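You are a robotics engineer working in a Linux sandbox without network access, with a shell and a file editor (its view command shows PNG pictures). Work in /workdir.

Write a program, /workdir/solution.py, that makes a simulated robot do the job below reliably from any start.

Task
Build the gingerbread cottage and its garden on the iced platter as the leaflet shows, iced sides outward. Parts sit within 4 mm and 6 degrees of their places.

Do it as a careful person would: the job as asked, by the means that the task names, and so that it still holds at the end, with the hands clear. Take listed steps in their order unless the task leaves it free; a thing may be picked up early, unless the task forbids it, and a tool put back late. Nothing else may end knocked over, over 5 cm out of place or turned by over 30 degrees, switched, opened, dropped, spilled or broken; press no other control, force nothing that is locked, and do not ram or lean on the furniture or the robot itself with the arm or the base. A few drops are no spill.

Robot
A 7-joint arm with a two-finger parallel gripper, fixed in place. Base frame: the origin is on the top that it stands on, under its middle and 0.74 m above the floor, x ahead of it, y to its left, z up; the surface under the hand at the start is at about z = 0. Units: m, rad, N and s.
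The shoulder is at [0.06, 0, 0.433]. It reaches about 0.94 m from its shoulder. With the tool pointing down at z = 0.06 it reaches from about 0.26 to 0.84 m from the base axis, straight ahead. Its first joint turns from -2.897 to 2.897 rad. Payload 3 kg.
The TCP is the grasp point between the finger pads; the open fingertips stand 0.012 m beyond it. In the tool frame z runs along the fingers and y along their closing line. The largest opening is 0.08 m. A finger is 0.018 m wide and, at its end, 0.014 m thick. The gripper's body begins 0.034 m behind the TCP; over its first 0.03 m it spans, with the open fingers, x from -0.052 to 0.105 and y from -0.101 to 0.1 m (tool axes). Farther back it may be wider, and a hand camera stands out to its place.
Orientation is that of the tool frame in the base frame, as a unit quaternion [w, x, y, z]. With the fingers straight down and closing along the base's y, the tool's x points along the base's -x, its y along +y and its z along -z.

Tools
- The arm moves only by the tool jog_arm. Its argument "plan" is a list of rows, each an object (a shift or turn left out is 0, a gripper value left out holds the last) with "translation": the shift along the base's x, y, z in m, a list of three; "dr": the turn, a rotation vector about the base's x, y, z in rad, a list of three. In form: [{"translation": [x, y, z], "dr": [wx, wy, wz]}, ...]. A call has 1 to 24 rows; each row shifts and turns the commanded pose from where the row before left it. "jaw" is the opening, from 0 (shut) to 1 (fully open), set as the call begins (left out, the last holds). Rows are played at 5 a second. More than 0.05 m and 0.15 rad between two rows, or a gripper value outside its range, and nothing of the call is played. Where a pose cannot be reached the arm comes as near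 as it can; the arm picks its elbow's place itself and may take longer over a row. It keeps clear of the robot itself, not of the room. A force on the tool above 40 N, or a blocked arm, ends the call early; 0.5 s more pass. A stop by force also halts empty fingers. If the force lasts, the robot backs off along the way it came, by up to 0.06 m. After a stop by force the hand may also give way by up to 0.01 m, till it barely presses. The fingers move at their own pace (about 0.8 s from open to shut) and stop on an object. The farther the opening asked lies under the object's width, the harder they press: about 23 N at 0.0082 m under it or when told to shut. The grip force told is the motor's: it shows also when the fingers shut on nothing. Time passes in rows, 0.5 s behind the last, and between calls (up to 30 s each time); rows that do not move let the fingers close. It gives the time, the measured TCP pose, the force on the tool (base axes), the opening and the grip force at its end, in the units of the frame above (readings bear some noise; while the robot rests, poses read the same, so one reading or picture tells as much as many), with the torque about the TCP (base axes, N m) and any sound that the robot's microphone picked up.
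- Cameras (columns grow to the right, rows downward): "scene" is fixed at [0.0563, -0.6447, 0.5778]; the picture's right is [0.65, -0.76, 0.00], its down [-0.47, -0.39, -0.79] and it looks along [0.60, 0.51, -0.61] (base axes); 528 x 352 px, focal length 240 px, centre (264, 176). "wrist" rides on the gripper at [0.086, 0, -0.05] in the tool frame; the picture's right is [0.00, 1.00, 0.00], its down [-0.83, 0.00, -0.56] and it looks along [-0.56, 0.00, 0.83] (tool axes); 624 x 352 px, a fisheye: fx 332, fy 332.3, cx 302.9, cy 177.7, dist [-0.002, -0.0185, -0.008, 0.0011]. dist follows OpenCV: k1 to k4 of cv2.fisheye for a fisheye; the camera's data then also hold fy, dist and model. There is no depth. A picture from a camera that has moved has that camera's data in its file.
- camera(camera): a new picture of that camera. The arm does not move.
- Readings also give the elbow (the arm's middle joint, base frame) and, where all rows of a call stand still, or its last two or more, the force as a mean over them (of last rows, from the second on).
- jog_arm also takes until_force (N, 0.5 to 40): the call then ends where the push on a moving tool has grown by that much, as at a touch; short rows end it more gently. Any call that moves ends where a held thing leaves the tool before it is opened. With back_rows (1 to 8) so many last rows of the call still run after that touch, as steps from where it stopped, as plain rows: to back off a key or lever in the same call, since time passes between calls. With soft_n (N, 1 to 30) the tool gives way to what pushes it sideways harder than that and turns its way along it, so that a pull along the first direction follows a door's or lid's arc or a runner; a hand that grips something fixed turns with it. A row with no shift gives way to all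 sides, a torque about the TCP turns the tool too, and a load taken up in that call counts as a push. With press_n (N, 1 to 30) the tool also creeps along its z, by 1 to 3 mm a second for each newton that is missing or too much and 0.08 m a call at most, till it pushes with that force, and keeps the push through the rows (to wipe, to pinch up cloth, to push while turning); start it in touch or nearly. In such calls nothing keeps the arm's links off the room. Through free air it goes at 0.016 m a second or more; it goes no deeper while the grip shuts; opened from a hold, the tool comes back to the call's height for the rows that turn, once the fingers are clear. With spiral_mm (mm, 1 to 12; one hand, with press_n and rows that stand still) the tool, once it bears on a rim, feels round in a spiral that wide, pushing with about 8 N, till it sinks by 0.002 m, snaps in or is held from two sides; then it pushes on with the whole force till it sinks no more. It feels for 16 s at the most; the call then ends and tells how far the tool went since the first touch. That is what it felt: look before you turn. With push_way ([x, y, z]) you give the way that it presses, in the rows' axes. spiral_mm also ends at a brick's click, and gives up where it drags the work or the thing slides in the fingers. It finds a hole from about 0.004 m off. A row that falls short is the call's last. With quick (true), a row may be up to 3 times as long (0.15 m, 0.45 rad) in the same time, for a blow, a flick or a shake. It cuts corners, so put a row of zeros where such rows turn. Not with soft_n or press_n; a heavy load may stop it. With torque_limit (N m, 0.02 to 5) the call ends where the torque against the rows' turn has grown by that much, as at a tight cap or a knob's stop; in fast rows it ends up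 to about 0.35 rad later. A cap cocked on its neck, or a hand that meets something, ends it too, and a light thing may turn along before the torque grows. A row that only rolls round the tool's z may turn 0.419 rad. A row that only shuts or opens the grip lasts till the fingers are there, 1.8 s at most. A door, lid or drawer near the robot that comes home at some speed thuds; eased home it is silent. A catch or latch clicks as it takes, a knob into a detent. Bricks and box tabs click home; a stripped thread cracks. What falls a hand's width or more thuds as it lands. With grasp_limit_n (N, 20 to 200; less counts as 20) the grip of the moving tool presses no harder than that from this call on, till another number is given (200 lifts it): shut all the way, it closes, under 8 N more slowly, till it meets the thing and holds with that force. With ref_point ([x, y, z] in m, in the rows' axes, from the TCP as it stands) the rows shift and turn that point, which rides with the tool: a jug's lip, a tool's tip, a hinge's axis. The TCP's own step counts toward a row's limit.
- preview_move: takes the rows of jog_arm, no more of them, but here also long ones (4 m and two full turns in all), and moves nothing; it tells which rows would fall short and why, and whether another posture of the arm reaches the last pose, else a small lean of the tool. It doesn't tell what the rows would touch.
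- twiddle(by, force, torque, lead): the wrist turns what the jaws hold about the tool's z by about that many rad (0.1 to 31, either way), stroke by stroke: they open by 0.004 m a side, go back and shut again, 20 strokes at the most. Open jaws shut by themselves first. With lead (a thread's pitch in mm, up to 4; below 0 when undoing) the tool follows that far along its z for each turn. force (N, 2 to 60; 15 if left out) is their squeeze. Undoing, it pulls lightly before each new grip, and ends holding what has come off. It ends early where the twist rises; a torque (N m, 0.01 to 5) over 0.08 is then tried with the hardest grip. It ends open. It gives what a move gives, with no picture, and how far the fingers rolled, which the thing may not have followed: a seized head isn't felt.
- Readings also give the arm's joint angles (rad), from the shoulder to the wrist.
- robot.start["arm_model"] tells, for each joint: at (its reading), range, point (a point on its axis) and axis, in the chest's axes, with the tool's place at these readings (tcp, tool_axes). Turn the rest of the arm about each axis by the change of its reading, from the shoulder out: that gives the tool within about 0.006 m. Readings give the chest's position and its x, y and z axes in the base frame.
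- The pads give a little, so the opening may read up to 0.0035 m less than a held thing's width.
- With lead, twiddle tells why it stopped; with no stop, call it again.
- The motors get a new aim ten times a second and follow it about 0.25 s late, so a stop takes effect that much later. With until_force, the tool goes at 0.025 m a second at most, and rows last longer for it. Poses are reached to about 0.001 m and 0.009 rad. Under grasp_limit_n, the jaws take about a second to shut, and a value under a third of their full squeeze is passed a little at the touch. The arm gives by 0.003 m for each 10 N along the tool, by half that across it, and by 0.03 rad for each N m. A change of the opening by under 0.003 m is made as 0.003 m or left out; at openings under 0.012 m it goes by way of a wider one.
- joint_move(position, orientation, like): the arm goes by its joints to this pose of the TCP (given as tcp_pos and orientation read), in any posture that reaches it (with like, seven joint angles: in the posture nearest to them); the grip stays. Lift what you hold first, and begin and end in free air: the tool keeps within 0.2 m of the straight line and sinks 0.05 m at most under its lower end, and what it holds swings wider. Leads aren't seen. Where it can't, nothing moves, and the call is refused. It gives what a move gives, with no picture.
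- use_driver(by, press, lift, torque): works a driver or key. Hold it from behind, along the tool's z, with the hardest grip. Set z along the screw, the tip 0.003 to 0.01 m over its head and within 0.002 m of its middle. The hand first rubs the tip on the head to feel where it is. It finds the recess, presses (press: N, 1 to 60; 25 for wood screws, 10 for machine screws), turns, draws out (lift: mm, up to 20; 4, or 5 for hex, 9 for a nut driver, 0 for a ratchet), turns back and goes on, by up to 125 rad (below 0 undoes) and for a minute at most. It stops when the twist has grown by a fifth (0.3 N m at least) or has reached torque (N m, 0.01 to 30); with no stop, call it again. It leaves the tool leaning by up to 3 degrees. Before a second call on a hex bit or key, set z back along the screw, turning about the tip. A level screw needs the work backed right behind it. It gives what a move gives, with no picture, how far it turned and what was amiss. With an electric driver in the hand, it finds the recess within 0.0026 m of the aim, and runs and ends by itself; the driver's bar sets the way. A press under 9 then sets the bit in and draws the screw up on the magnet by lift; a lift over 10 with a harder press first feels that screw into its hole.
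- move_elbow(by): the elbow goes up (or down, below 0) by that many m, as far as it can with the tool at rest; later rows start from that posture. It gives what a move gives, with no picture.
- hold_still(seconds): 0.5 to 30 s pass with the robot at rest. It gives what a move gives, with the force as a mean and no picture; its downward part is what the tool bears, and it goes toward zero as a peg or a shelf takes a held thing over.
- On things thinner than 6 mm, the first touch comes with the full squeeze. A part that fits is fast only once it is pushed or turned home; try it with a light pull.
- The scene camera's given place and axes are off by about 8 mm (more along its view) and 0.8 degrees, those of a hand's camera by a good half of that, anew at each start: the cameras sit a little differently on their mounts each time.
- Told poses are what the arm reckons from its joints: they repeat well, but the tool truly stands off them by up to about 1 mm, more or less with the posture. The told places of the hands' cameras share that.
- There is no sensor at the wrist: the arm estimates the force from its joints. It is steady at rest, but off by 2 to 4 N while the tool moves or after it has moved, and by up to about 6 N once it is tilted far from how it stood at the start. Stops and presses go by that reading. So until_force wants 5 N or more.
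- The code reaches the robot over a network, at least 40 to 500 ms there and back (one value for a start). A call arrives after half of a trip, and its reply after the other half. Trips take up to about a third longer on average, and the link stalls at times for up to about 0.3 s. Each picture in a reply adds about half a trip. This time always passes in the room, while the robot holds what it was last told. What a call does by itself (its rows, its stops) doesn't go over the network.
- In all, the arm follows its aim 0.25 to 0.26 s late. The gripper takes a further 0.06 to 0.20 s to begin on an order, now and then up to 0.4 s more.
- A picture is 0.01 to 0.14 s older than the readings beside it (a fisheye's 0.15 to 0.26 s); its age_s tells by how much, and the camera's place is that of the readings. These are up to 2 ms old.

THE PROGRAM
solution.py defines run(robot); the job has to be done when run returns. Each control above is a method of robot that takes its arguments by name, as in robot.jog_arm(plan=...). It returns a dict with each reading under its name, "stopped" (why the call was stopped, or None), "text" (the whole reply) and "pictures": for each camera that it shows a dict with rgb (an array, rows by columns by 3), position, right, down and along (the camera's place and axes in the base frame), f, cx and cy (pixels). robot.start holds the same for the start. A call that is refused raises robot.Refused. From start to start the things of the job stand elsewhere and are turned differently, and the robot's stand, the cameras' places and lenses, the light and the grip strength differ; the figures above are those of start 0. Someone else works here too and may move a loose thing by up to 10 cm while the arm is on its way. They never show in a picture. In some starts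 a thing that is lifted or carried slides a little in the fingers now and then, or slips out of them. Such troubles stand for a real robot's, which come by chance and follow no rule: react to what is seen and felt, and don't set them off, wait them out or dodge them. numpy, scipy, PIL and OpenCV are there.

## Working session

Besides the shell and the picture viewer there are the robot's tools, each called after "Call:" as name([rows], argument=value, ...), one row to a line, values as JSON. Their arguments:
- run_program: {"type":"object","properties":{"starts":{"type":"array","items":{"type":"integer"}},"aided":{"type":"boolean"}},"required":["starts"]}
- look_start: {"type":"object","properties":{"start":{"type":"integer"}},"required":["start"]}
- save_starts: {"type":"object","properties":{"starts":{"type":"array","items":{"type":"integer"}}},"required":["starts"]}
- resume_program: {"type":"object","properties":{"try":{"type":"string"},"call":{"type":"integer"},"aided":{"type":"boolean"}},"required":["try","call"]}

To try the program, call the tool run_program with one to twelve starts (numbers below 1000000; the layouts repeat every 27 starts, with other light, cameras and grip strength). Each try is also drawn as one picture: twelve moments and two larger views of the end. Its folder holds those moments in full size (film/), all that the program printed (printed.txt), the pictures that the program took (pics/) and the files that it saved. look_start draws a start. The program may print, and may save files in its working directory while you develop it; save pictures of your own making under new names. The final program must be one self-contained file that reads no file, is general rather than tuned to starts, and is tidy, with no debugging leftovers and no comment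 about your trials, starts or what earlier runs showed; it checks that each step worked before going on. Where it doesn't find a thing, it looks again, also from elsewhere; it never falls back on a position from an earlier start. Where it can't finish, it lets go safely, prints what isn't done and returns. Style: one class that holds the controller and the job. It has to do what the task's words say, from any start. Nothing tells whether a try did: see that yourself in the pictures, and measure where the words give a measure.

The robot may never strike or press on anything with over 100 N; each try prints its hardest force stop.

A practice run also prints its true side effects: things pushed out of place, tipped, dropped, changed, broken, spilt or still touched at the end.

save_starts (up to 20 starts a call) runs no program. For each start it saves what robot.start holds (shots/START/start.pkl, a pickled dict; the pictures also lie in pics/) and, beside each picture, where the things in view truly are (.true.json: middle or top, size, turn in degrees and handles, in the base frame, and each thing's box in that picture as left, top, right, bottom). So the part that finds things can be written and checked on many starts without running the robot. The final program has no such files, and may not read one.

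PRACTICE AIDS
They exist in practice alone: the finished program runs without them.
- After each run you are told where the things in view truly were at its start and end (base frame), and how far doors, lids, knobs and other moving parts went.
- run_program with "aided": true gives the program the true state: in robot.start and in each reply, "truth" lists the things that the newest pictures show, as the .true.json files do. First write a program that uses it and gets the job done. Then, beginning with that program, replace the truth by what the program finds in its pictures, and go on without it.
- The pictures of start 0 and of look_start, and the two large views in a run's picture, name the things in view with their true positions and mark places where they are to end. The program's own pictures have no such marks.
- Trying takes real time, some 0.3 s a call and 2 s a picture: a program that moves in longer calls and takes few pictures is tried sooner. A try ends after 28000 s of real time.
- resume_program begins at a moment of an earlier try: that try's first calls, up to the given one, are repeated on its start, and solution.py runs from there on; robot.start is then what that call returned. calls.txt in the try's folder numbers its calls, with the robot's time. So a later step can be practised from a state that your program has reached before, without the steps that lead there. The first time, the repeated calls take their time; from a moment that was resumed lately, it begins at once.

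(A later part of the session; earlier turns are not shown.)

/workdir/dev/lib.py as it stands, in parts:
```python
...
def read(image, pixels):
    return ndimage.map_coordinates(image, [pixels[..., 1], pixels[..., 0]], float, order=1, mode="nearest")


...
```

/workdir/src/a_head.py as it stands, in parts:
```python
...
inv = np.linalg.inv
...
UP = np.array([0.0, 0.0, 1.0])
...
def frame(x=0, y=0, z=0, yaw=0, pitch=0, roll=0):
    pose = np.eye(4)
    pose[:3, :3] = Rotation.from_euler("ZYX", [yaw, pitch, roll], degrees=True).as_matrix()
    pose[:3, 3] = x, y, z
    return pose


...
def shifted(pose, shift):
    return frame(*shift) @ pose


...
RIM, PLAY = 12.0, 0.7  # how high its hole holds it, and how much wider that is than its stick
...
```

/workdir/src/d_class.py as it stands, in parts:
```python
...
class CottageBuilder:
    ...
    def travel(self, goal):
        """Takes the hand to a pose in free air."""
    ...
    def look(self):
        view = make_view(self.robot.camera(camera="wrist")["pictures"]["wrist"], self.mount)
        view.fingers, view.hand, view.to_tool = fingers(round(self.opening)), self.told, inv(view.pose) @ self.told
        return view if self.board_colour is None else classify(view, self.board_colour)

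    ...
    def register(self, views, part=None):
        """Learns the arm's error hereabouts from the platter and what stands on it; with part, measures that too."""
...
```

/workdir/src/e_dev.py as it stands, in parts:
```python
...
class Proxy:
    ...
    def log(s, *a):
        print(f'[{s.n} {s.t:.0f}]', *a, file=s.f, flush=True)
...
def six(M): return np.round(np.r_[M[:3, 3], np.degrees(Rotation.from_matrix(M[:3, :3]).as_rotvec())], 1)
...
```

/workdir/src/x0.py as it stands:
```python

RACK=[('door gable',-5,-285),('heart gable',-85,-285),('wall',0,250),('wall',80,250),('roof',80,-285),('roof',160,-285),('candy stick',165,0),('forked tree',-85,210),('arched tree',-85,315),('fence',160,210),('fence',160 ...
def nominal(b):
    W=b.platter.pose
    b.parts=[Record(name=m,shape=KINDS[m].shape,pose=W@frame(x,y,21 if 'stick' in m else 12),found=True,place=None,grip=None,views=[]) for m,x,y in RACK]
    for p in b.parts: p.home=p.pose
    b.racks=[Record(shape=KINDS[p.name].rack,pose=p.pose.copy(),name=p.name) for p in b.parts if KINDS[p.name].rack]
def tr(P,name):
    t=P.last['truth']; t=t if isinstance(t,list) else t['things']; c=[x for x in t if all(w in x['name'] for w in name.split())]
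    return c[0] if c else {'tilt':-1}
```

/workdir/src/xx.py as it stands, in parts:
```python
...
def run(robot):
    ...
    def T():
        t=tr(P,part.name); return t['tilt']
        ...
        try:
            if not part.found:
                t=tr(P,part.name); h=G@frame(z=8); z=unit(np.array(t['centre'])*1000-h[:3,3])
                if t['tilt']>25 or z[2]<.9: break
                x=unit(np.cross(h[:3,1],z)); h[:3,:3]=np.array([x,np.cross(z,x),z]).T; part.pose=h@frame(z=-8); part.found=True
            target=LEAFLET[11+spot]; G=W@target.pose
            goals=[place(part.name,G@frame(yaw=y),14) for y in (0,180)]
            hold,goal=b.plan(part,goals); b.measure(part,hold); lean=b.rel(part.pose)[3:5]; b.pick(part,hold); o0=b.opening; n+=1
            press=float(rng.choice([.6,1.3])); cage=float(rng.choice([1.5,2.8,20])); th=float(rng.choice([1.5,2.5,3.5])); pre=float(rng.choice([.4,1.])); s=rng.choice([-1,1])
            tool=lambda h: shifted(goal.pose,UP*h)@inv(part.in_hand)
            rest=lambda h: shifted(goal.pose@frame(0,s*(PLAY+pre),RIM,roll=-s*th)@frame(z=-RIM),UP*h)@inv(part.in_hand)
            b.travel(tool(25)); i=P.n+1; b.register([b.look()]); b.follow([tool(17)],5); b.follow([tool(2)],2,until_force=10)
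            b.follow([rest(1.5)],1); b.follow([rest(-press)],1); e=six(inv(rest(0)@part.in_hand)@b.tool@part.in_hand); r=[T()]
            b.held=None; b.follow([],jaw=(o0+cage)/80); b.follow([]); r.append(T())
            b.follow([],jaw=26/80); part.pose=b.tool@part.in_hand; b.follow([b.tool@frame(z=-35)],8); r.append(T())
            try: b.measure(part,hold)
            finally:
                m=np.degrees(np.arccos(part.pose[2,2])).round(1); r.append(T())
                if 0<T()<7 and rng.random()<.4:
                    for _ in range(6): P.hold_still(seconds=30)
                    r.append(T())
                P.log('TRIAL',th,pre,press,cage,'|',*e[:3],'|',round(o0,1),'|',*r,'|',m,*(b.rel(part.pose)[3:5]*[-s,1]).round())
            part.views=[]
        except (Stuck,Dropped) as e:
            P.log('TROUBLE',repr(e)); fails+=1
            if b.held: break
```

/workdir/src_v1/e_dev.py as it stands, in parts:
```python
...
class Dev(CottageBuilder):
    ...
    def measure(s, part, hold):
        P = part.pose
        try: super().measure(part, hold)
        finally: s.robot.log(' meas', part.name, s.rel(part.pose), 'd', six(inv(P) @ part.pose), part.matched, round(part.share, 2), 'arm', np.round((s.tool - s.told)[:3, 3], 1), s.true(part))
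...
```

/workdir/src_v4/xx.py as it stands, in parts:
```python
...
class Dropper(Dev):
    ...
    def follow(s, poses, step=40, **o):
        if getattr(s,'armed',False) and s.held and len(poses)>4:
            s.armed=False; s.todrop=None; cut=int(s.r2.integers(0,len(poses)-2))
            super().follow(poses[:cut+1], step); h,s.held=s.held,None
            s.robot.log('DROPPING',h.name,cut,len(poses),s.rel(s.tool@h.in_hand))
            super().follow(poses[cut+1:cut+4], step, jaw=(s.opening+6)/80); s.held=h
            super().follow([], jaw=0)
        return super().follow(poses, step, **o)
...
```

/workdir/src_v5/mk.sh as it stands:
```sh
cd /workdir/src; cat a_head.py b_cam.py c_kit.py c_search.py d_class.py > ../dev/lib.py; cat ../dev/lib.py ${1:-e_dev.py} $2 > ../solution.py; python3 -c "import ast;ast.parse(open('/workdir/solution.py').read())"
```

Call:
run_program(starts=[112,117,108,115], aided=true)

```text
start 112: the program ran to its end; ended at 1147 s after 546 calls; force stops 0; side effects: none; picture: runs/034_start112/film.png
truly, at the start (base frame, m): gingerbread door gable middle [0.293, -0.294, 0.071], turned 45.0 degrees; gingerbread heart gable middle [0.237, -0.237, 0.071], turned 45.0 degrees; gingerbread wall middle [0.675, 0.081, 0.045], turned 45.0 degrees; gingerbread wall middle [0.732, 0.025, 0.045], turned 45.0 degrees; gingerbread roof middle [0.353, -0.354, 0.053], turned 45.0 degrees; gingerbread roof middle [0.41, -0.41, 0.053], turned 45.0 degrees; striped candy stick middle [0.615, -0.212, 0.027], turned 134.0 degrees; forked gingerbread tree middle [0.587, 0.113, 0.056], turned 45.0 degrees; arched gingerbread tree middle [0.661, 0.187, 0.056], turned 45.0 degrees; gingerbread fence middle [0.76, -0.06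, 0.031], turned 45.0 degrees; gingerbread fence middle [0.834, 0.014, 0.031], turned 45.0 degrees; yellow flower lollipop middle [0.753, 0.159, 0.046], turned 45.0 degrees; pink flower lollipop middle [0.81, 0.102, 0.046], turned 45.0 degrees; iced platter middle [0.498, -0.096, 0.025], turned 45.0 degrees; green pastry board middle [0.527, -0.124, 0.014], turned 45.0 degrees; gingerbread cottage leaflet middle [0.333, 0.111, 0.133], turned 45.0 degrees
truly, at the end (base frame, m): gingerbread door gable middle [0.293, -0.294, 0.071], turned 45.0 degrees; gingerbread heart gable middle [0.237, -0.237, 0.071], turned 45.0 degrees; gingerbread wall middle [0.675, 0.081, 0.045], turned 45.0 degrees; gingerbread wall middle [0.732, 0.025, 0.045], turned 45.0 degrees; gingerbread roof middle [0.354, -0.354, 0.053], turned 45.0 degrees; gingerbread roof middle [0.41, -0.41, 0.053], turned 45.0 degrees; striped candy stick middle [0.615, -0.212, 0.027], turned 135.0 degrees; forked gingerbread tree middle [0.587, 0.113, 0.056], turned 45.0 degrees; arched gingerbread tree middle [0.661, 0.187, 0.056], turned 45.0 degrees; gingerbread fence middle [0.76, -0.06, 0.031], turned 45.0 degrees; gingerbread fence middle [0.834, 0.014, 0.031], turned 45.0 degrees; yellow flower lollipop middle [0.598, -0.082, 0.058], turned 45.0 degrees; pink flower lollipop middle [0.81, 0.102, 0.046], turned 45.0 degrees; iced platter middle [0.499, -0.096, 0.025], turned 45.0 degrees; green pastry board middle [0.527, -0.124, 0.014], turned 45.0 degrees; gingerbread cottage leaflet middle [0.333, 0.111, 0.133], turned 45.0 degrees

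start 117: the program ran to its end; ended at 1216 s after 459 calls; force stops 0; side effects: none; picture: runs/034_start117/film.png
truly, at the start (base frame, m): gingerbread door gable middle [0.465, 0.0, 0.071], turned 90.0 degrees; gingerbread heart gable middle [0.385, 0.0, 0.071], turned 90.0 degrees; gingerbread wall middle [0.47, 0.535, 0.045], turned 90.0 degrees; gingerbread wall middle [0.55, 0.535, 0.045], turned 90.0 degrees; gingerbread roof middle [0.55, 0.0, 0.053], turned 90.0 degrees; gingerbread roof middle [0.63, 0.0, 0.053], turned 90.0 degrees; striped candy stick middle [0.635, 0.285, 0.027], turned 179.0 degrees; forked gingerbread tree middle [0.385, 0.495, 0.056], turned 90.0 degrees; arched gingerbread tree middle [0.385, 0.6, 0.056], turned 90.0 degrees; gingerbread fence middle [0.63, 0.495, 0.031], turned 90.0 degrees; gingerbread fence middle [0.63, 0.6, 0.031], turned 90.0 degrees; yellow flower lollipop middle [0.47, 0.645, 0.046], turned 90.0 degrees; pink flower lollipop middle [0.55, 0.645, 0.046], turned 90.0 degrees; iced platter middle [0.47, 0.285, 0.025], turned 90.0 degrees; gingerbread cottage leaflet middle [0.225, 0.223, 0.133], turned 91.0 degrees; green pastry board middle [0.51, 0.285, 0.014], turned 90.0 degrees
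truly, at the end (base frame, m): gingerbread door gable middle [0.465, 0.0, 0.071], turned 90.0 degrees; gingerbread heart gable middle [0.385, 0.0, 0.071], turned 90.0 degrees; gingerbread wall middle [0.47, 0.535, 0.045], turned 90.0 degrees; gingerbread wall middle [0.55, 0.535, 0.045], turned 90.0 degrees; gingerbread roof middle [0.55, 0.0, 0.053], turned 90.0 degrees; gingerbread roof middle [0.63, 0.0, 0.053], turned 90.0 degrees; striped candy stick middle [0.635, 0.285, 0.027], turned 180.0 degrees; forked gingerbread tree middle [0.385, 0.495, 0.056], turned 90.0 degrees; arched gingerbread tree middle [0.385, 0.6, 0.056], turned 90.0 degrees; gingerbread fence middle [0.63, 0.495, 0.031], turned 90.0 degrees; gingerbread fence middle [0.63, 0.6, 0.031], turned 90.0 degrees; yellow flower lollipop middle [0.525, 0.358, 0.058], turned 90.0 degrees; pink flower lollipop middle [0.55, 0.645, 0.046], turned 90.0 degrees; green pastry board middle [0.51, 0.285, 0.014], turned 90.0 degrees; iced platter middle [0.47, 0.286, 0.025], turned 90.0 degrees; gingerbread cottage leaflet middle [0.225, 0.223, 0.133], turned 91.0 degrees

start 108: the program ran to its end; ended at 1387 s after 398 calls; force stops 0; side effects: none; picture: runs/034_start108/film.png
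truly, at the start (base frame, m): gingerbread door gable middle [0.515, -0.05, 0.071], turned 90.0 degrees; gingerbread heart gable middle [0.435, -0.05, 0.071], turned 90.0 degrees; gingerbread wall middle [0.52, 0.485, 0.045], turned 90.0 degrees; gingerbread wall middle [0.6, 0.485, 0.045], turned 90.0 degrees; gingerbread roof middle [0.6, -0.05, 0.053], turned 90.0 degrees; gingerbread roof middle [0.68, -0.05, 0.053], turned 90.0 degrees; striped candy stick middle [0.685, 0.235, 0.027], turned 179.0 degrees; forked gingerbread tree middle [0.435, 0.445, 0.056], turned 90.0 degrees; arched gingerbread tree middle [0.435, 0.55, 0.056], turned 90.0 degrees; gingerbread fence middle [0.68, 0.445, 0.031], turned 90.0 degrees; gingerbread fence middle [0.68, 0.55, 0.031], turned 90.0 degrees; yellow flower lollipop middle [0.52, 0.595, 0.046], turned 90.0 degrees; pink flower lollipop middle [0.6, 0.595, 0.046], turned 90.0 degrees; gingerbread cottage leaflet middle [0.251, 0.218, 0.133], turned 85.0 degrees; iced platter middle [0.52, 0.235, 0.025], turned 90.0 degrees; green pastry board middle [0.56, 0.235, 0.014], turned 90.0 degrees
truly, at the end (base frame, m): gingerbread door gable middle [0.515, -0.05, 0.071], turned 90.0 degrees; gingerbread heart gable middle [0.435, -0.05, 0.071], turned 90.0 degrees; gingerbread wall middle [0.52, 0.485, 0.045], turned 90.0 degrees; gingerbread wall middle [0.6, 0.485, 0.045], turned 90.0 degrees; gingerbread roof middle [0.6, -0.05, 0.053], turned 90.0 degrees; gingerbread roof middle [0.68, -0.05, 0.053], turned 90.0 degrees; striped candy stick middle [0.685, 0.235, 0.027], turned 180.0 degrees; forked gingerbread tree middle [0.435, 0.445, 0.056], turned 90.0 degrees; arched gingerbread tree middle [0.435, 0.55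, 0.056], turned 90.0 degrees; gingerbread fence middle [0.68, 0.445, 0.031], turned 90.0 degrees; yellow flower lollipop middle [0.581, 0.304, 0.058], turned 90.0 degrees; green pastry board middle [0.56, 0.235, 0.014], turned 90.0 degrees; iced platter middle [0.52, 0.234, 0.025], turned 90.0 degrees; gingerbread cottage leaflet middle [0.251, 0.218, 0.133], turned 85.0 degrees

start 115: the program ran to its end; ended at 1244 s after 445 calls; force stops 0; side effects: none; picture: runs/034_start115/film.png
truly, at the start (base frame, m): gingerbread door gable middle [0.415, 0.05, 0.071], turned 90.0 degrees; gingerbread heart gable middle [0.335, 0.05, 0.071], turned 90.0 degrees; gingerbread wall middle [0.42, 0.585, 0.045], turned 90.0 degrees; gingerbread wall middle [0.5, 0.585, 0.045], turned 90.0 degrees; gingerbread roof middle [0.5, 0.05, 0.053], turned 90.0 degrees; gingerbread roof middle [0.58, 0.05, 0.053], turned 90.0 degrees; striped candy stick middle [0.585, 0.335, 0.027], turned 179.0 degrees; forked gingerbread tree middle [0.335, 0.545, 0.056], turned 90.0 degrees; arched gingerbread tree middle [0.335, 0.65, 0.056], turned 90.0 degrees; gingerbread fence middle [0.58, 0.545, 0.031], turned 90.0 degrees; gingerbread fence middle [0.58, 0.65, 0.031], turned 90.0 degrees; yellow flower lollipop middle [0.42, 0.695, 0.046], turned 90.0 degrees; pink flower lollipop middle [0.5, 0.695, 0.046], turned 90.0 degrees; gingerbread cottage leaflet middle [0.145, 0.401, 0.133], turned 87.0 degrees; iced platter middle [0.42, 0.335, 0.025], turned 90.0 degrees; green pastry board middle [0.46, 0.335, 0.014], turned 90.0 degrees
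truly, at the end (base frame, m): gingerbread door gable middle [0.415, 0.05, 0.071], turned 90.0 degrees; gingerbread heart gable middle [0.335, 0.05, 0.071], turned 90.0 degrees; gingerbread wall middle [0.42, 0.585, 0.045], turned 90.0 degrees; gingerbread wall middle [0.5, 0.585, 0.045], turned 90.0 degrees; gingerbread roof middle [0.5, 0.05, 0.053], turned 90.0 degrees; gingerbread roof middle [0.58, 0.05, 0.053], turned 90.0 degrees; striped candy stick middle [0.585, 0.335, 0.027], turned 180.0 degrees; forked gingerbread tree middle [0.335, 0.545, 0.056], turned 90.0 degrees; arched gingerbread tree middle [0.335, 0.65, 0.056], turned 90.0 degrees; gingerbread fence middle [0.58, 0.545, 0.031], turned 90.0 degrees; yellow flower lollipop middle [0.481, 0.404, 0.058], turned 89.0 degrees; iced platter middle [0.419, 0.334, 0.025], turned 90.0 degrees; green pastry board middle [0.46, 0.335, 0.014], turned 90.0 degrees; gingerbread cottage leaflet middle [0.145, 0.401, 0.133], turned 87.0 degrees
```

```bash
cd /workdir; for s in 112 117 108 115; do grep -h "TRIAL" runs/034_start$s/log.txt | cut -d' ' -f4- | sed "s/\$/ s$s/"; done | sort -k1,1n -k2,2n -k4,4n; grep -h "TROUBLE\|STOP" runs/034*/log.txt | cut -c1-120
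```

```text
1.5 0.4 0.6 1.5 | 0.1 -0.5 -0.4 | 5.8 | 1 3 3 3 | 4.6 5.0 -0.0 s117
1.5 0.4 1.3 1.5 | 0.5 -0.1 -0.1 | 6.1 | 2 3 3 3 3 | 2.9 3.0 1.0 s115
1.5 0.4 0.6 2.8 | 0.1 0.1 -0.0 | 7.0 | 1 10 10 10 | 9.5 9.0 -1.0 s108
1.5 0.4 0.6 2.8 | 0.6 -0.6 0.2 | 7.0 | 2 10 10 10 | 9.3 -9.0 -1.0 s112
1.5 0.4 1.3 2.8 | -0.2 0.3 0.1 | 6.8 | 1 2 2 2 2 | 2.2 2.0 0.0 s108
1.5 0.4 1.3 2.8 | 0.4 -0.3 -0.3 | 6.8 | 1 2 2 2 2 | 1.7 1.0 1.0 s108
1.5 0.4 1.3 2.8 | 0.4 0.3 -1.0 | 7.0 | 1 1 1 1 | 0.0 -0.0 -0.0 s112
1.5 0.4 0.6 20.0 | 0.2 0.0 0.1 | 5.6 | 1 12 12 12 | 11.7 -5.0 -11.0 s117
1.5 0.4 1.3 20.0 | 0.2 -0.0 -0.2 | 7.0 | 1 10 10 10 | 9.8 -8.0 -5.0 s112
1.5 0.4 1.3 20.0 | 0.2 0.0 -0.7 | 7.0 | 0 0 0 0 | 0.4 0.0 0.0 s112
1.5 1.0 0.6 1.5 | 0.2 -0.5 -0.8 | 5.9 | 4 10 10 10 | 12.5 12.0 -1.0 s115
1.5 1.0 1.3 1.5 | 0.1 0.0 -0.0 | 7.0 | 2 10 10 10 | 9.8 10.0 0.0 s112
1.5 1.0 1.3 1.5 | 0.1 0.3 -0.4 | 5.6 | 2 11 11 11 | 9.8 10.0 -1.0 s117
1.5 1.0 1.3 1.5 | 0.1 0.6 0.0 | 5.9 | 1 11 11 11 | 9.6 10.0 -0.0 s115
1.5 1.0 1.3 1.5 | 0.2 -0.7 -0.2 | 5.9 | 1 0 0 0 | 0.6 1.0 0.0 s115
1.5 1.0 1.3 1.5 | 0.2 0.4 -0.7 | 6.8 | 2 10 10 10 | 9.9 10.0 0.0 s108
1.5 1.0 1.3 1.5 | 0.4 0.0 -0.4 | 5.9 | 1 2 2 2 2 | 1.7 2.0 0.0 s115
1.5 1.0 0.6 2.8 | -0.0 0.4 -0.3 | 7.0 | 2 10 10 10 | 9.3 9.0 1.0 s112
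1.5 1.0 0.6 2.8 | 0.5 0.5 -0.1 | 7.0 | 1 10 10 10 | 9.3 -9.0 -1.0 s112
1.5 1.0 1.3 2.8 | -0.0 0.0 -0.4 | 5.9 | 1 10 10 10 | 8.6 -9.0 1.0 s117
1.5 1.0 1.3 2.8 | 0.2 0.2 -0.4 | 5.9 | 1 2 14 14 | 15.2 -4.0 -15.0 s115
1.5 1.0 0.6 20.0 | -0.0 -0.1 -0.2 | 5.9 | 2 11 11 11 | 11.9 -6.0 -10.0 s115
1.5 1.0 0.6 20.0 | 0.7 0.8 2.8 | 6.8 | 2 10 10 10 | 9.3 8.0 -5.0 s112
1.5 1.0 1.3 20.0 | 0.0 0.1 -0.2 | 6.8 | 3 10 10 10 | 10.2 10.0 -0.0 s108
2.5 0.4 0.6 1.5 | -0.2 0.4 0.1 | 6.4 | 3 10 10 10 | 9.9 10.0 -1.0 s117
2.5 0.4 1.3 1.5 | 0.3 -0.1 0.2 | 6.8 | 2 10 10 10 | 9.5 10.0 -0.0 s108
2.5 0.4 1.3 1.5 | 0.3 0.1 0.3 | 7.0 | 2 10 10 10 | 9.9 10.0 0.0 s112
2.5 0.4 1.3 2.8 | -0.1 -0.1 -1.0 | 5.9 | 4 4 4 4 4 | 3.5 4.0 -0.0 s115
2.5 0.4 1.3 2.8 | -0.2 -0.2 -0.6 | 7.0 | 2 10 10 10 | 9.5 9.0 1.0 s112
2.5 0.4 1.3 2.8 | 0.3 -0.1 -0.2 | 6.8 | 3 10 10 10 | 9.7 10.0 -0.0 s108
2.5 0.4 1.3 2.8 | 0.3 -0.1 0.3 | 5.9 | 7 11 11 11 | 10.0 10.0 -1.0 s115
2.5 0.4 0.6 20.0 | -0.1 -0.3 -0.1 | 7.0 | 2 3 3 3 | 2.7 3.0 0.0 s112
2.5 0.4 0.6 20.0 | -0.2 -0.1 -0.3 | 6.8 | 2 2 2 2 2 | 2.6 3.0 -0.0 s108
2.5 0.4 1.3 20.0 | -0.0 0.2 -0.6 | 5.7 | 2 10 10 10 | 11.0 10.0 5.0 s115
2.5 0.4 1.3 20.0 | 0.2 -0.4 -1.0 | 5.8 | 1 9 14 14 | 15.2 5.0 14.0 s117
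2.5 0.4 1.3 20.0 | 0.3 -0.0 0.0 | 5.7 | 2 11 11 11 | 11.8 8.0 9.0 s115
2.5 1.0 0.6 1.5 | -0.0 0.5 0.0 | 7.0 | 2 3 3 3 3 | 2.8 3.0 0.0 s112
2.5 1.0 0.6 1.5 | -0.2 -0.9 0.2 | 6.8 | 4 10 10 10 | 9.7 10.0 -0.0 s108
2.5 1.0 0.6 1.5 | -0.2 0.5 0.2 | 7.0 | 5 10 10 10 | 9.9 10.0 -0.0 s112
2.5 1.0 0.6 1.5 | 0.2 -0.8 0.2 | 7.0 | 3 10 10 10 | 9.9 10.0 0.0 s112
2.5 1.0 1.3 1.5 | -0.3 -0.5 -0.8 | 7.0 | 2 10 10 10 | 9.7 10.0 1.0 s112
2.5 1.0 1.3 1.5 | 0.1 0.3 -0.2 | 5.6 | 2 11 11 11 | 11.9 12.0 -0.0 s117
2.5 1.0 0.6 2.8 | 0.0 -0.4 -0.1 | 5.6 | 3 10 10 10 | 12.0 12.0 -2.0 s117
2.5 1.0 0.6 2.8 | 0.1 -0.1 -0.3 | 5.6 | 0 2 12 12 | 11.6 -4.0 -11.0 s117
2.5 1.0 0.6 2.8 | 0.1 -0.4 -0.5 | 7.0 | 2 2 2 2 | 2.6 3.0 0.0 s112
2.5 1.0 0.6 2.8 | 0.6 0.9 -0.1 | 5.6 | 2 2 2 2 2 | 2.1 2.0 -0.0 s117
2.5 1.0 1.3 2.8 | 0.1 0.6 0.1 | 7.0 | 3 10 10 10 | 9.9 10.0 0.0 s112
2.5 1.0 0.6 20.0 | 0.0 0.0 -0.7 | 5.6 | 1 0 0 0 | 0.0 -0.0 0.0 s117
2.5 1.0 1.3 20.0 | 0.2 -0.5 -1.1 | 5.9 | 1 12 12 12 | 11.7 -6.0 -10.0 s115
2.5 1.0 1.3 20.0 | 0.3 -0.4 -1.0 | 5.8 | 2 10 13 13 | 13.1 -5.0 -12.0 s117
2.5 1.0 1.3 20.0 | 0.3 -0.4 0.1 | 5.6 | 3 3 3 3 3 | 5.0 5.0 0.0 s117
3.5 0.4 0.6 1.5 | 0.4 -0.1 -0.2 | 5.9 | 4 4 4 4 | 2.8 3.0 -0.0 s115
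3.5 0.4 0.6 1.5 | 0.8 0.1 3.3 | 5.2 | 3 11 11 11 | 11.9 12.0 0.0 s117
3.5 0.4 1.3 1.5 | -0.1 0.0 0.2 | 6.8 | 5 10 10 10 | 10.0 10.0 -0.0 s108
3.5 0.4 1.3 1.5 | -0.3 -0.2 0.3 | 7.0 | 3 10 10 10 | 9.6 10.0 -1.0 s108
3.5 0.4 0.6 2.8 | -0.1 -0.1 0.1 | 6.8 | 2 10 10 10 | 9.6 10.0 -1.0 s108
3.5 0.4 0.6 2.8 | -0.5 -0.0 -0.6 | 7.0 | 0 2 10 10 | 10.2 -5.0 9.0 s112
3.5 0.4 0.6 2.8 | 0.0 0.1 -0.2 | 6.8 | 4 10 10 10 | 9.7 10.0 0.0 s108
3.5 0.4 0.6 2.8 | 0.0 0.3 0.1 | 6.8 | 3 10 10 10 | 9.9 10.0 -0.0 s108
3.5 0.4 0.6 2.8 | 0.2 0.2 0.3 | 5.7 | 6 6 6 6 | 5.1 5.0 -0.0 s115
3.5 0.4 1.3 2.8 | -0.0 0.6 0.1 | 5.6 | 5 11 11 11 | 9.7 10.0 -1.0 s117
3.5 0.4 0.6 20.0 | -0.0 0.1 0.3 | 7.0 | 3 3 3 3 3 | 3.3 3.0 0.0 s112
3.5 1.0 0.6 1.5 | 0.0 -0.8 -0.2 | 6.0 | 4 10 10 10 | 11.8 12.0 -1.0 s117
3.5 1.0 0.6 1.5 | 0.3 -0.8 0.3 | 7.0 | 4 10 10 10 | 9.8 10.0 1.0 s112
3.5 1.0 1.3 1.5 | -0.3 0.3 -0.3 | 5.7 | 9 11 11 11 | 10.1 10.0 -1.0 s115
3.5 1.0 0.6 2.8 | -0.1 0.1 -0.5 | 6.8 | 5 5 5 5 5 | 5.6 6.0 0.0 s108
3.5 1.0 0.6 2.8 | 0.1 -0.8 -0.6 | 5.8 | 3 3 3 3 3 | 5.3 5.0 -1.0 s117
3.5 1.0 1.3 2.8 | 0.0 -0.4 -0.4 | 7.0 | 4 10 10 10 | 9.7 10.0 -1.0 s112
3.5 1.0 1.3 2.8 | 0.5 0.4 -0.0 | 5.6 | 5 11 11 11 | 9.5 10.0 0.0 s117
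3.5 1.0 0.6 20.0 | -0.0 0.7 -0.4 | 7.0 | 2 10 10 10 | 9.6 8.0 6.0 s112
3.5 1.0 0.6 20.0 | -0.1 0.1 0.1 | 5.9 | 3 10 10 10 | 11.3 11.0 2.0 s115
3.5 1.0 0.6 20.0 | 0.1 0.9 -0.1 | 6.5 | 4 4 4 4 | 4.0 4.0 -0.0 s115
```

```bash
cd /workdir; python3 - <<'EOF'
s=open('src/x9.py').read()
a=s.index("            press=float("); b=s.index("            part.views=[]")
s=s[:a]+'''            press=.6; cage=float(rng.choice([1.5,2.8])); th=float(rng.choice([1.,2.5])); pre=float(rng.choice([.3,.8])); H=float(rng.choice([2.6,3.6])); s=rng.choice([-1,1])
            tool=lambda h: shifted(goal.pose,UP*h)@inv(part.in_hand)
            rest=lambda h,x=0: shifted(goal.pose@frame(x)@frame(s*pre,0,RIM,pitch=s*th)@frame(z=-RIM),UP*h)@inv(part.in_hand)
            b.travel(tool(25)); i=P.n+1; b.register([b.look()]); b.follow([tool(17)],5); b.follow([tool(2)],2,until_force=10)
            b.follow([rest(1.5)],1); b.follow([rest(-press)],1); e=six(inv(rest(0)@part.in_hand)@b.tool@part.in_hand); r=[T()]
            b.held=None; b.follow([],jaw=(o0+cage)/80); b.follow([]); r.append(T()); gp=b.opening-o0-.6
            d=H+gp/2-(pre+43*np.radians(th)); b.follow([rest(0,s*d)],.4); r.append(T())
            b.follow([],jaw=26/80); part.pose=b.tool@part.in_hand; b.follow([b.tool@frame(z=-35)],8); r.append(T())
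            try: b.measure(part,hold)
            finally:
                m=np.degrees(np.arccos(part.pose[2,2])).round(1); ax=np.degrees(goal.pose[:3,:2].T@part.pose[:3,2])*[s,1]
                P.log('TRIAL',th,pre,H,round(gp,1),'|',round(e[0]*s,1),*e[1:3],'|',round(o0,1),'|',*r,'|',*ax.round().astype(int),'F' if n==1 else '')
'''+s[b:]
open('src/x9.py','w').write(s.replace('<1500','<1300'))
EOF
cat src/x0.py src/x9.py > src/xx.py; sh src/mk.sh e_dev.py xx.py
```

```text
(no output)
```

Call:
run_program(starts=[112,130,108,115], aided=true)

```text
start 112: the program ran to its end; ended at 755 s after 508 calls; force stops 0; side effects: none; picture: runs/035_start112/film.png
truly, at the start (base frame, m): gingerbread door gable middle [0.293, -0.294, 0.071], turned 45.0 degrees; gingerbread heart gable middle [0.237, -0.237, 0.071], turned 45.0 degrees; gingerbread wall middle [0.675, 0.081, 0.045], turned 45.0 degrees; gingerbread wall middle [0.732, 0.025, 0.045], turned 45.0 degrees; gingerbread roof middle [0.353, -0.354, 0.053], turned 45.0 degrees; gingerbread roof middle [0.41, -0.41, 0.053], turned 45.0 degrees; striped candy stick middle [0.615, -0.212, 0.027], turned 134.0 degrees; forked gingerbread tree middle [0.587, 0.113, 0.056], turned 45.0 degrees; arched gingerbread tree middle [0.661, 0.187, 0.056], turned 45.0 degrees; gingerbread fence middle [0.76, -0.06, 0.031], turned 45.0 degrees; gingerbread fence middle [0.834, 0.014, 0.031], turned 45.0 degrees; yellow flower lollipop middle [0.753, 0.159, 0.046], turned 45.0 degrees; pink flower lollipop middle [0.81, 0.102, 0.046], turned 45.0 degrees; iced platter middle [0.498, -0.096, 0.025], turned 45.0 degrees; green pastry board middle [0.527, -0.124, 0.014], turned 45.0 degrees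; gingerbread cottage leaflet middle [0.333, 0.111, 0.133], turned 45.0 degrees
truly, at the end (base frame, m): gingerbread door gable middle [0.293, -0.294, 0.071], turned 45.0 degrees; gingerbread heart gable middle [0.237, -0.237, 0.071], turned 45.0 degrees; gingerbread wall middle [0.675, 0.081, 0.045], turned 45.0 degrees; gingerbread wall middle [0.732, 0.025, 0.045], turned 45.0 degrees; gingerbread roof middle [0.353, -0.354, 0.053], turned 45.0 degrees; gingerbread roof middle [0.41, -0.41, 0.053], turned 45.0 degrees; striped candy stick middle [0.615, -0.212, 0.027], turned 135.0 degrees; forked gingerbread tree middle [0.587, 0.113, 0.056], turned 45.0 degrees; arched gingerbread tree middle [0.661, 0.187, 0.056], turned 45.0 degrees; gingerbread fence middle [0.76, -0.06, 0.031], turned 45.0 degrees; gingerbread fence middle [0.834, 0.014, 0.031], turned 45.0 degrees; yellow flower lollipop middle [0.592, -0.09, 0.058], turned 44.0 degrees; pink flower lollipop middle [0.81, 0.102, 0.046], turned 45.0 degrees; green pastry board middle [0.527, -0.124, 0.014], turned 45.0 degrees; iced platter middle [0.499, -0.096, 0.025], turned 45.0 degrees; gingerbread cottage leaflet middle [0.333, 0.111, 0.133], turned 45.0 degrees

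start 130: the program ran to its end; ended at 809 s after 483 calls; force stops 0; side effects: none; picture: runs/035_start130/film.png
truly, at the start (base frame, m): gingerbread door gable middle [0.465, -0.05, 0.071], turned 90.0 degrees; gingerbread heart gable middle [0.385, -0.05, 0.071], turned 90.0 degrees; gingerbread wall middle [0.47, 0.485, 0.045], turned 90.0 degrees; gingerbread wall middle [0.55, 0.485, 0.045], turned 90.0 degrees; gingerbread roof middle [0.55, -0.05, 0.053], turned 90.0 degrees; gingerbread roof middle [0.63, -0.05, 0.053], turned 90.0 degrees; striped candy stick middle [0.635, 0.235, 0.027], turned 179.0 degrees; forked gingerbread tree middle [0.385, 0.445, 0.056], turned 90.0 degrees; arched gingerbread tree middle [0.385, 0.55, 0.056], turned 90.0 degrees; gingerbread fence middle [0.63, 0.445, 0.031], turned 90.0 degrees; gingerbread fence middle [0.63, 0.55, 0.031], turned 90.0 degrees; yellow flower lollipop middle [0.47, 0.595, 0.046], turned 90.0 degrees; pink flower lollipop middle [0.55, 0.595, 0.046], turned 90.0 degrees; iced platter middle [0.47, 0.235, 0.025], turned 90.0 degrees; green pastry board middle [0.51, 0.235, 0.014], turned 90.0 degrees; gingerbread cottage leaflet middle [0.222, 0.249, 0.133], turned 92.0 degrees
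truly, at the end (base frame, m): gingerbread door gable middle [0.465, -0.05, 0.071], turned 90.0 degrees; gingerbread heart gable middle [0.385, -0.05, 0.071], turned 90.0 degrees; gingerbread wall middle [0.47, 0.485, 0.045], turned 90.0 degrees; gingerbread wall middle [0.55, 0.485, 0.045], turned 90.0 degrees; gingerbread roof middle [0.55, -0.05, 0.053], turned 90.0 degrees; gingerbread roof middle [0.63, -0.05, 0.053], turned 90.0 degrees; striped candy stick middle [0.635, 0.235, 0.027], turned 180.0 degrees; forked gingerbread tree middle [0.385, 0.445, 0.056], turned 90.0 degrees; arched gingerbread tree middle [0.385, 0.55, 0.056], turned 90.0 degrees; gingerbread fence middle [0.63, 0.445, 0.031], turned 90.0 degrees; yellow flower lollipop middle [0.526, 0.312, 0.057], turned 89.0 degrees; iced platter middle [0.471, 0.235, 0.025], turned 90.0 degrees; green pastry board middle [0.51, 0.235, 0.014], turned 90.0 degrees; gingerbread cottage leaflet middle [0.222, 0.249, 0.133], turned 92.0 degrees

start 108: the program ran to its end; ended at 799 s after 459 calls; force stops 0; side effects: none; picture: runs/035_start108/film.png
truly, at the start (base frame, m): gingerbread door gable middle [0.515, -0.05, 0.071], turned 90.0 degrees; gingerbread heart gable middle [0.435, -0.05, 0.071], turned 90.0 degrees; gingerbread wall middle [0.52, 0.485, 0.045], turned 90.0 degrees; gingerbread wall middle [0.6, 0.485, 0.045], turned 90.0 degrees; gingerbread roof middle [0.6, -0.05, 0.053], turned 90.0 degrees; gingerbread roof middle [0.68, -0.05, 0.053], turned 90.0 degrees; striped candy stick middle [0.685, 0.235, 0.027], turned 179.0 degrees; forked gingerbread tree middle [0.435, 0.445, 0.056], turned 90.0 degrees; arched gingerbread tree middle [0.435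, 0.55, 0.056], turned 90.0 degrees; gingerbread fence middle [0.68, 0.445, 0.031], turned 90.0 degrees; gingerbread fence middle [0.68, 0.55, 0.031], turned 90.0 degrees; yellow flower lollipop middle [0.52, 0.595, 0.046], turned 90.0 degrees; pink flower lollipop middle [0.6, 0.595, 0.046], turned 90.0 degrees; gingerbread cottage leaflet middle [0.251, 0.218, 0.133], turned 85.0 degrees; iced platter middle [0.52, 0.235, 0.025], turned 90.0 degrees; green pastry board middle [0.56, 0.235, 0.014], turned 90.0 degrees
truly, at the end (base frame, m): gingerbread door gable middle [0.515, -0.05, 0.071], turned 90.0 degrees; gingerbread heart gable middle [0.435, -0.05, 0.071], turned 90.0 degrees; gingerbread wall middle [0.52, 0.485, 0.045], turned 90.0 degrees; gingerbread wall middle [0.6, 0.485, 0.045], turned 90.0 degrees; gingerbread roof middle [0.6, -0.05, 0.053], turned 90.0 degrees; gingerbread roof middle [0.68, -0.05, 0.053], turned 90.0 degrees; striped candy stick middle [0.685, 0.235, 0.027], turned 180.0 degrees; forked gingerbread tree middle [0.435, 0.445, 0.056], turned 90.0 degrees; arched gingerbread tree middle [0.435, 0.55, 0.056], turned 90.0 degrees; gingerbread fence middle [0.68, 0.445, 0.031], turned 90.0 degrees; yellow flower lollipop middle [0.577, 0.314, 0.058], turned 90.0 degrees; iced platter middle [0.521, 0.236, 0.025], turned 90.0 degrees; green pastry board middle [0.56, 0.235, 0.014], turned 90.0 degrees; gingerbread cottage leaflet middle [0.251, 0.218, 0.133], turned 85.0 degrees

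start 115: the program ran to its end; ended at 803 s after 492 calls; force stops 0; side effects: none; picture: runs/035_start115/film.png
truly, at the start (base frame, m): gingerbread door gable middle [0.415, 0.05, 0.071], turned 90.0 degrees; gingerbread heart gable middle [0.335, 0.05, 0.071], turned 90.0 degrees; gingerbread wall middle [0.42, 0.585, 0.045], turned 90.0 degrees; gingerbread wall middle [0.5, 0.585, 0.045], turned 90.0 degrees; gingerbread roof middle [0.5, 0.05, 0.053], turned 90.0 degrees; gingerbread roof middle [0.58, 0.05, 0.053], turned 90.0 degrees; striped candy stick middle [0.585, 0.335, 0.027], turned 179.0 degrees; forked gingerbread tree middle [0.335, 0.545, 0.056], turned 90.0 degrees; arched gingerbread tree middle [0.335, 0.65, 0.056], turned 90.0 degrees; gingerbread fence middle [0.58, 0.545, 0.031], turned 90.0 degrees; gingerbread fence middle [0.58, 0.65, 0.031], turned 90.0 degrees; yellow flower lollipop middle [0.42, 0.695, 0.046], turned 90.0 degrees; pink flower lollipop middle [0.5, 0.695, 0.046], turned 90.0 degrees; gingerbread cottage leaflet middle [0.145, 0.401, 0.133], turned 87.0 degrees; iced platter middle [0.42, 0.335, 0.025], turned 90.0 degrees; green pastry board middle [0.46, 0.335, 0.014], turned 90.0 degrees
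truly, at the end (base frame, m): gingerbread door gable middle [0.415, 0.05, 0.071], turned 90.0 degrees; gingerbread heart gable middle [0.335, 0.05, 0.071], turned 90.0 degrees; gingerbread wall middle [0.42, 0.585, 0.045], turned 90.0 degrees; gingerbread wall middle [0.5, 0.585, 0.045], turned 90.0 degrees; gingerbread roof middle [0.5, 0.05, 0.053], turned 90.0 degrees; gingerbread roof middle [0.58, 0.05, 0.053], turned 90.0 degrees; striped candy stick middle [0.585, 0.335, 0.027], turned 180.0 degrees; forked gingerbread tree middle [0.335, 0.545, 0.056], turned 90.0 degrees; arched gingerbread tree middle [0.335, 0.65, 0.056], turned 90.0 degrees; gingerbread fence middle [0.58, 0.545, 0.031], turned 90.0 degrees; yellow flower lollipop middle [0.486, 0.408, 0.057], turned 91.0 degrees; iced platter middle [0.42, 0.335, 0.025], turned 90.0 degrees; green pastry board middle [0.46, 0.335, 0.014], turned 90.0 degrees; gingerbread cottage leaflet middle [0.145, 0.401, 0.133], turned 87.0 degrees
```

```bash
cd /workdir; for s in 112 130 108 115; do grep -h "TRIAL" runs/035_start$s/log.txt | cut -d' ' -f4- | sed "s/\$/ s$s/"; done | sort -k1,1n -k2,2n -k3,3n; grep -h "TROUBLE\|STOP" runs/035*/log.txt | cut -c1-120
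```

```text
1.0 0.3 2.6 0.2 | 0.4 0.4 -0.3 | 6.8 | 1 1 2 2 | 3 0  s108
1.0 0.3 2.6 0.2 | 0.5 0.3 -0.2 | 6.8 | 1 1 2 12 | 12 0  s108
1.0 0.3 2.6 0.4 | 0.3 -0.0 -0.3 | 7.0 | 1 1 3 10 | 10 -1  s112
1.0 0.3 2.6 1.1 | -0.0 -0.1 -0.7 | 5.7 | 2 3 10 10 | 4 -8  s130
1.0 0.3 2.6 1.3 | 0.1 -0.1 -0.4 | 5.9 | 1 10 10 10 | 4 -8  s115
1.0 0.3 2.6 1.5 | -0.1 0.4 -0.4 | 6.0 | 2 10 10 10 | 3 -8  s130
1.0 0.3 2.6 1.5 | -0.1 0.4 -0.6 | 6.0 | 3 10 10 10 | 3 11  s130
1.0 0.3 2.6 2.3 | -0.1 0.0 0.4 | 6.8 | 1 10 9 10 | 5 8  s108
1.0 0.3 2.6 3.7 | 0.2 0.1 -0.1 | 5.9 | 1 3 7 14 | 15 3  s130
1.0 0.3 3.6 0.3 | -0.2 -0.1 -0.3 | 7.0 | 1 1 4 11 | 10 3  s108
1.0 0.3 3.6 0.4 | 0.1 -0.0 -0.5 | 7.0 | 1 10 9 9 | 5 -8  s112
1.0 0.3 3.6 1.0 | 0.6 0.6 -0.3 | 5.7 | 1 0 4 15 | 14 5  s130
1.0 0.3 3.6 1.9 | 0.0 -0.7 -0.3 | 6.7 | 1 0 5 12 | 12 2 F s130
1.0 0.3 3.6 2.1 | 0.6 0.1 0.3 | 6.8 | 1 0 5 5 | 6 1  s108
1.0 0.3 3.6 2.3 | -0.1 -0.4 -0.6 | 6.8 | 2 2 9 10 | 6 8  s108
1.0 0.3 3.6 2.3 | 0.4 -0.0 0.2 | 6.8 | 1 0 5 5 | 5 1  s108
1.0 0.3 3.6 2.4 | 0.1 -0.2 -0.3 | 7.0 | 1 2 6 10 | 10 2  s112
1.0 0.3 3.6 2.4 | 0.1 0.5 -0.2 | 7.0 | 1 10 9 9 | 5 -8  s112
1.0 0.3 3.6 3.0 | -0.1 0.1 1.0 | 5.9 | 2 3 6 15 | 15 -1  s115
1.0 0.3 3.6 3.2 | 0.2 0.3 0.1 | 5.7 | 2 2 7 16 | 17 1  s130
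1.0 0.3 3.6 3.6 | -0.3 -0.1 -0.0 | 5.9 | 1 0 7 15 | 15 0  s115
1.0 0.8 2.6 0.2 | -0.4 -0.0 0.4 | 6.8 | 1 2 3 10 | 8 7  s108
1.0 0.8 2.6 0.4 | -0.6 0.1 -0.1 | 7.0 | 1 1 2 10 | 10 2  s112
1.0 0.8 2.6 1.3 | -0.3 -0.1 -0.1 | 5.9 | 2 2 4 14 | 13 -6  s130
1.0 0.8 2.6 1.4 | -0.0 0.2 0.2 | 6.0 | 1 0 4 14 | 14 4  s130
1.0 0.8 2.6 1.5 | -0.4 0.2 -0.2 | 6.1 | 1 0 4 13 | 13 5  s115
1.0 0.8 2.6 2.0 | 1.6 0.6 3.8 | 6.6 | 2 3 10 10 | 2 9  s112
1.0 0.8 2.6 2.3 | 0.3 0.5 -0.0 | 6.8 | 1 0 10 10 | 5 -8  s108
1.0 0.8 2.6 2.4 | 0.2 -0.1 -0.5 | 7.0 | 1 2 5 5 | 4 2  s112
1.0 0.8 2.6 3.0 | 0.3 0.3 -0.5 | 5.9 | 1 1 1 1 | 2 0  s115
1.0 0.8 2.6 3.1 | -0.1 0.4 -0.6 | 5.7 | 1 3 5 15 | 14 -5  s130
1.0 0.8 2.6 3.3 | -0.1 -0.4 0.2 | 5.9 | 1 6 10 10 | 5 -8  s130
1.0 0.8 3.6 1.0 | 0.0 0.5 -0.5 | 5.7 | 1 0 4 15 | 15 -6  s115
1.0 0.8 3.6 1.3 | 0.4 -0.5 -0.6 | 5.7 | 1 1 3 3 | 3 0  s130
1.0 0.8 3.6 1.3 | 0.4 0.4 -0.1 | 5.9 | 1 0 5 14 | 13 5  s115
1.0 0.8 3.6 1.5 | 0.2 -0.5 -0.5 | 6.0 | 1 1 6 14 | 13 -6  s130
1.0 0.8 3.6 1.5 | 0.2 0.3 -0.8 | 6.0 | 2 4 6 11 | 8 -6  s130
1.0 0.8 3.6 1.6 | 0.0 0.4 0.2 | 6.2 | 1 0 5 13 | 13 2  s130
1.0 0.8 3.6 2.3 | 0.1 -0.2 -0.2 | 7.0 | 1 0 4 4 | 5 -1  s108
1.0 0.8 3.6 2.4 | 0.1 0.4 -0.3 | 7.0 | 1 0 6 10 | 10 -2  s112
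2.5 0.3 2.6 0.2 | 0.1 -0.0 0.3 | 6.8 | 3 3 3 10 | 8 7  s108
2.5 0.3 2.6 0.4 | 0.4 0.1 -0.4 | 7.0 | 2 6 9 9 | 3 -8  s112
2.5 0.3 2.6 1.3 | -0.3 -0.2 -0.3 | 5.9 | 4 10 10 10 | 5 -8  s115
2.5 0.3 2.6 1.3 | 0.2 0.1 -0.5 | 5.9 | 3 10 10 10 | 4 11  s115
2.5 0.3 2.6 1.3 | 0.5 0.5 -0.3 | 5.9 | 3 10 10 10 | 2 -9  s115
2.5 0.3 2.6 1.9 | -0.4 -0.2 0.2 | 6.5 | 2 3 6 12 | 13 2 F s115
2.5 0.3 2.6 2.4 | 0.1 0.0 -0.3 | 7.0 | 3 4 5 5 | 5 1  s112
2.5 0.3 2.6 2.4 | 0.7 0.1 -0.1 | 7.0 | 2 3 6 10 | 10 -2  s112
2.5 0.3 3.6 0.3 | -0.3 -0.3 -0.4 | 7.0 | 2 4 5 10 | 10 4 F s108
2.5 0.3 3.6 0.4 | -0.1 -0.0 0.1 | 7.0 | 3 3 4 10 | 11 2  s112
2.5 0.3 3.6 0.4 | -0.1 0.2 0.2 | 7.0 | 2 3 4 10 | 10 2  s112
2.5 0.3 3.6 0.5 | 0.7 0.5 -0.3 | 6.8 | 2 3 4 11 | 9 6  s108
2.5 0.3 3.6 0.6 | 0.2 -0.1 -0.1 | 7.0 | 2 4 9 9 | 4 8  s112
2.5 0.3 3.6 1.1 | -0.2 0.1 -0.1 | 5.9 | 3 3 4 14 | 13 5  s115
2.5 0.3 3.6 1.1 | 0.1 -0.4 -0.3 | 5.9 | 3 3 5 14 | 15 -3  s115
2.5 0.3 3.6 1.3 | -0.2 0.1 -0.5 | 5.9 | 3 3 5 14 | 14 -3  s115
2.5 0.3 3.6 1.5 | 0.0 0.2 0.1 | 6.0 | 2 3 5 14 | 15 1  s130
2.5 0.3 3.6 2.3 | -0.0 0.3 0.1 | 7.0 | 3 4 6 11 | 11 -2  s108
2.5 0.3 3.6 2.3 | -0.4 0.2 -0.6 | 7.0 | 3 4 6 11 | 11 1  s108
2.5 0.3 3.6 3.0 | 0.1 0.2 -0.2 | 5.9 | 3 4 7 14 | 14 -5  s115
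2.5 0.8 2.6 0.4 | -0.1 0.8 -0.4 | 7.0 | 3 9 9 9 | 4 -8  s112
2.5 0.8 2.6 0.4 | 0.3 0.0 -0.1 | 7.0 | 3 4 3 10 | 9 5  s112
2.5 0.8 2.6 0.6 | -0.1 -0.2 -0.1 | 7.0 | 2 4 4 10 | 10 2 F s112
2.5 0.8 2.6 1.3 | 0.2 0.5 -0.5 | 5.9 | 3 4 3 14 | 14 -1  s115
2.5 0.8 2.6 1.5 | 0.0 0.8 0.1 | 6.0 | 2 3 4 14 | 13 -5  s130
2.5 0.8 2.6 2.1 | -0.2 0.4 0.4 | 6.8 | 3 4 5 11 | 11 3  s108
2.5 0.8 2.6 2.3 | 0.6 -0.0 -0.1 | 6.8 | 3 4 4 4 | 5 0  s108
2.5 0.8 2.6 2.9 | 0.2 0.1 0.0 | 5.7 | 3 10 10 10 | 6 -8  s115
2.5 0.8 3.6 0.0 | 0.1 0.2 -0.2 | 6.5 | 2 3 3 12 | 13 -1  s115
2.5 0.8 3.6 0.3 | -0.0 -0.1 0.5 | 6.8 | 3 3 4 11 | 10 -5  s108
2.5 0.8 3.6 0.3 | 0.0 -0.5 0.1 | 6.7 | 3 3 4 4 | 4 2  s130
2.5 0.8 3.6 0.6 | -0.0 0.1 -0.2 | 7.0 | 2 9 9 9 | 4 -8  s112
2.5 0.8 3.6 0.6 | 0.2 0.3 -0.5 | 7.0 | 3 4 5 10 | 5 -8  s112
2.5 0.8 3.6 1.3 | -0.3 0.1 -0.4 | 5.9 | 3 3 5 14 | 15 -2  s115
2.5 0.8 3.6 1.5 | -0.1 -0.3 -0.1 | 6.0 | 3 3 5 14 | 14 -1  s130
2.5 0.8 3.6 2.4 | 0.1 0.0 -0.5 | 7.0 | 2 4 7 10 | 10 2  s112
[401 599] STOP jog_arm stopped in row 9: the force on the tool changed by as much as was asked; the commanded pose now l
```

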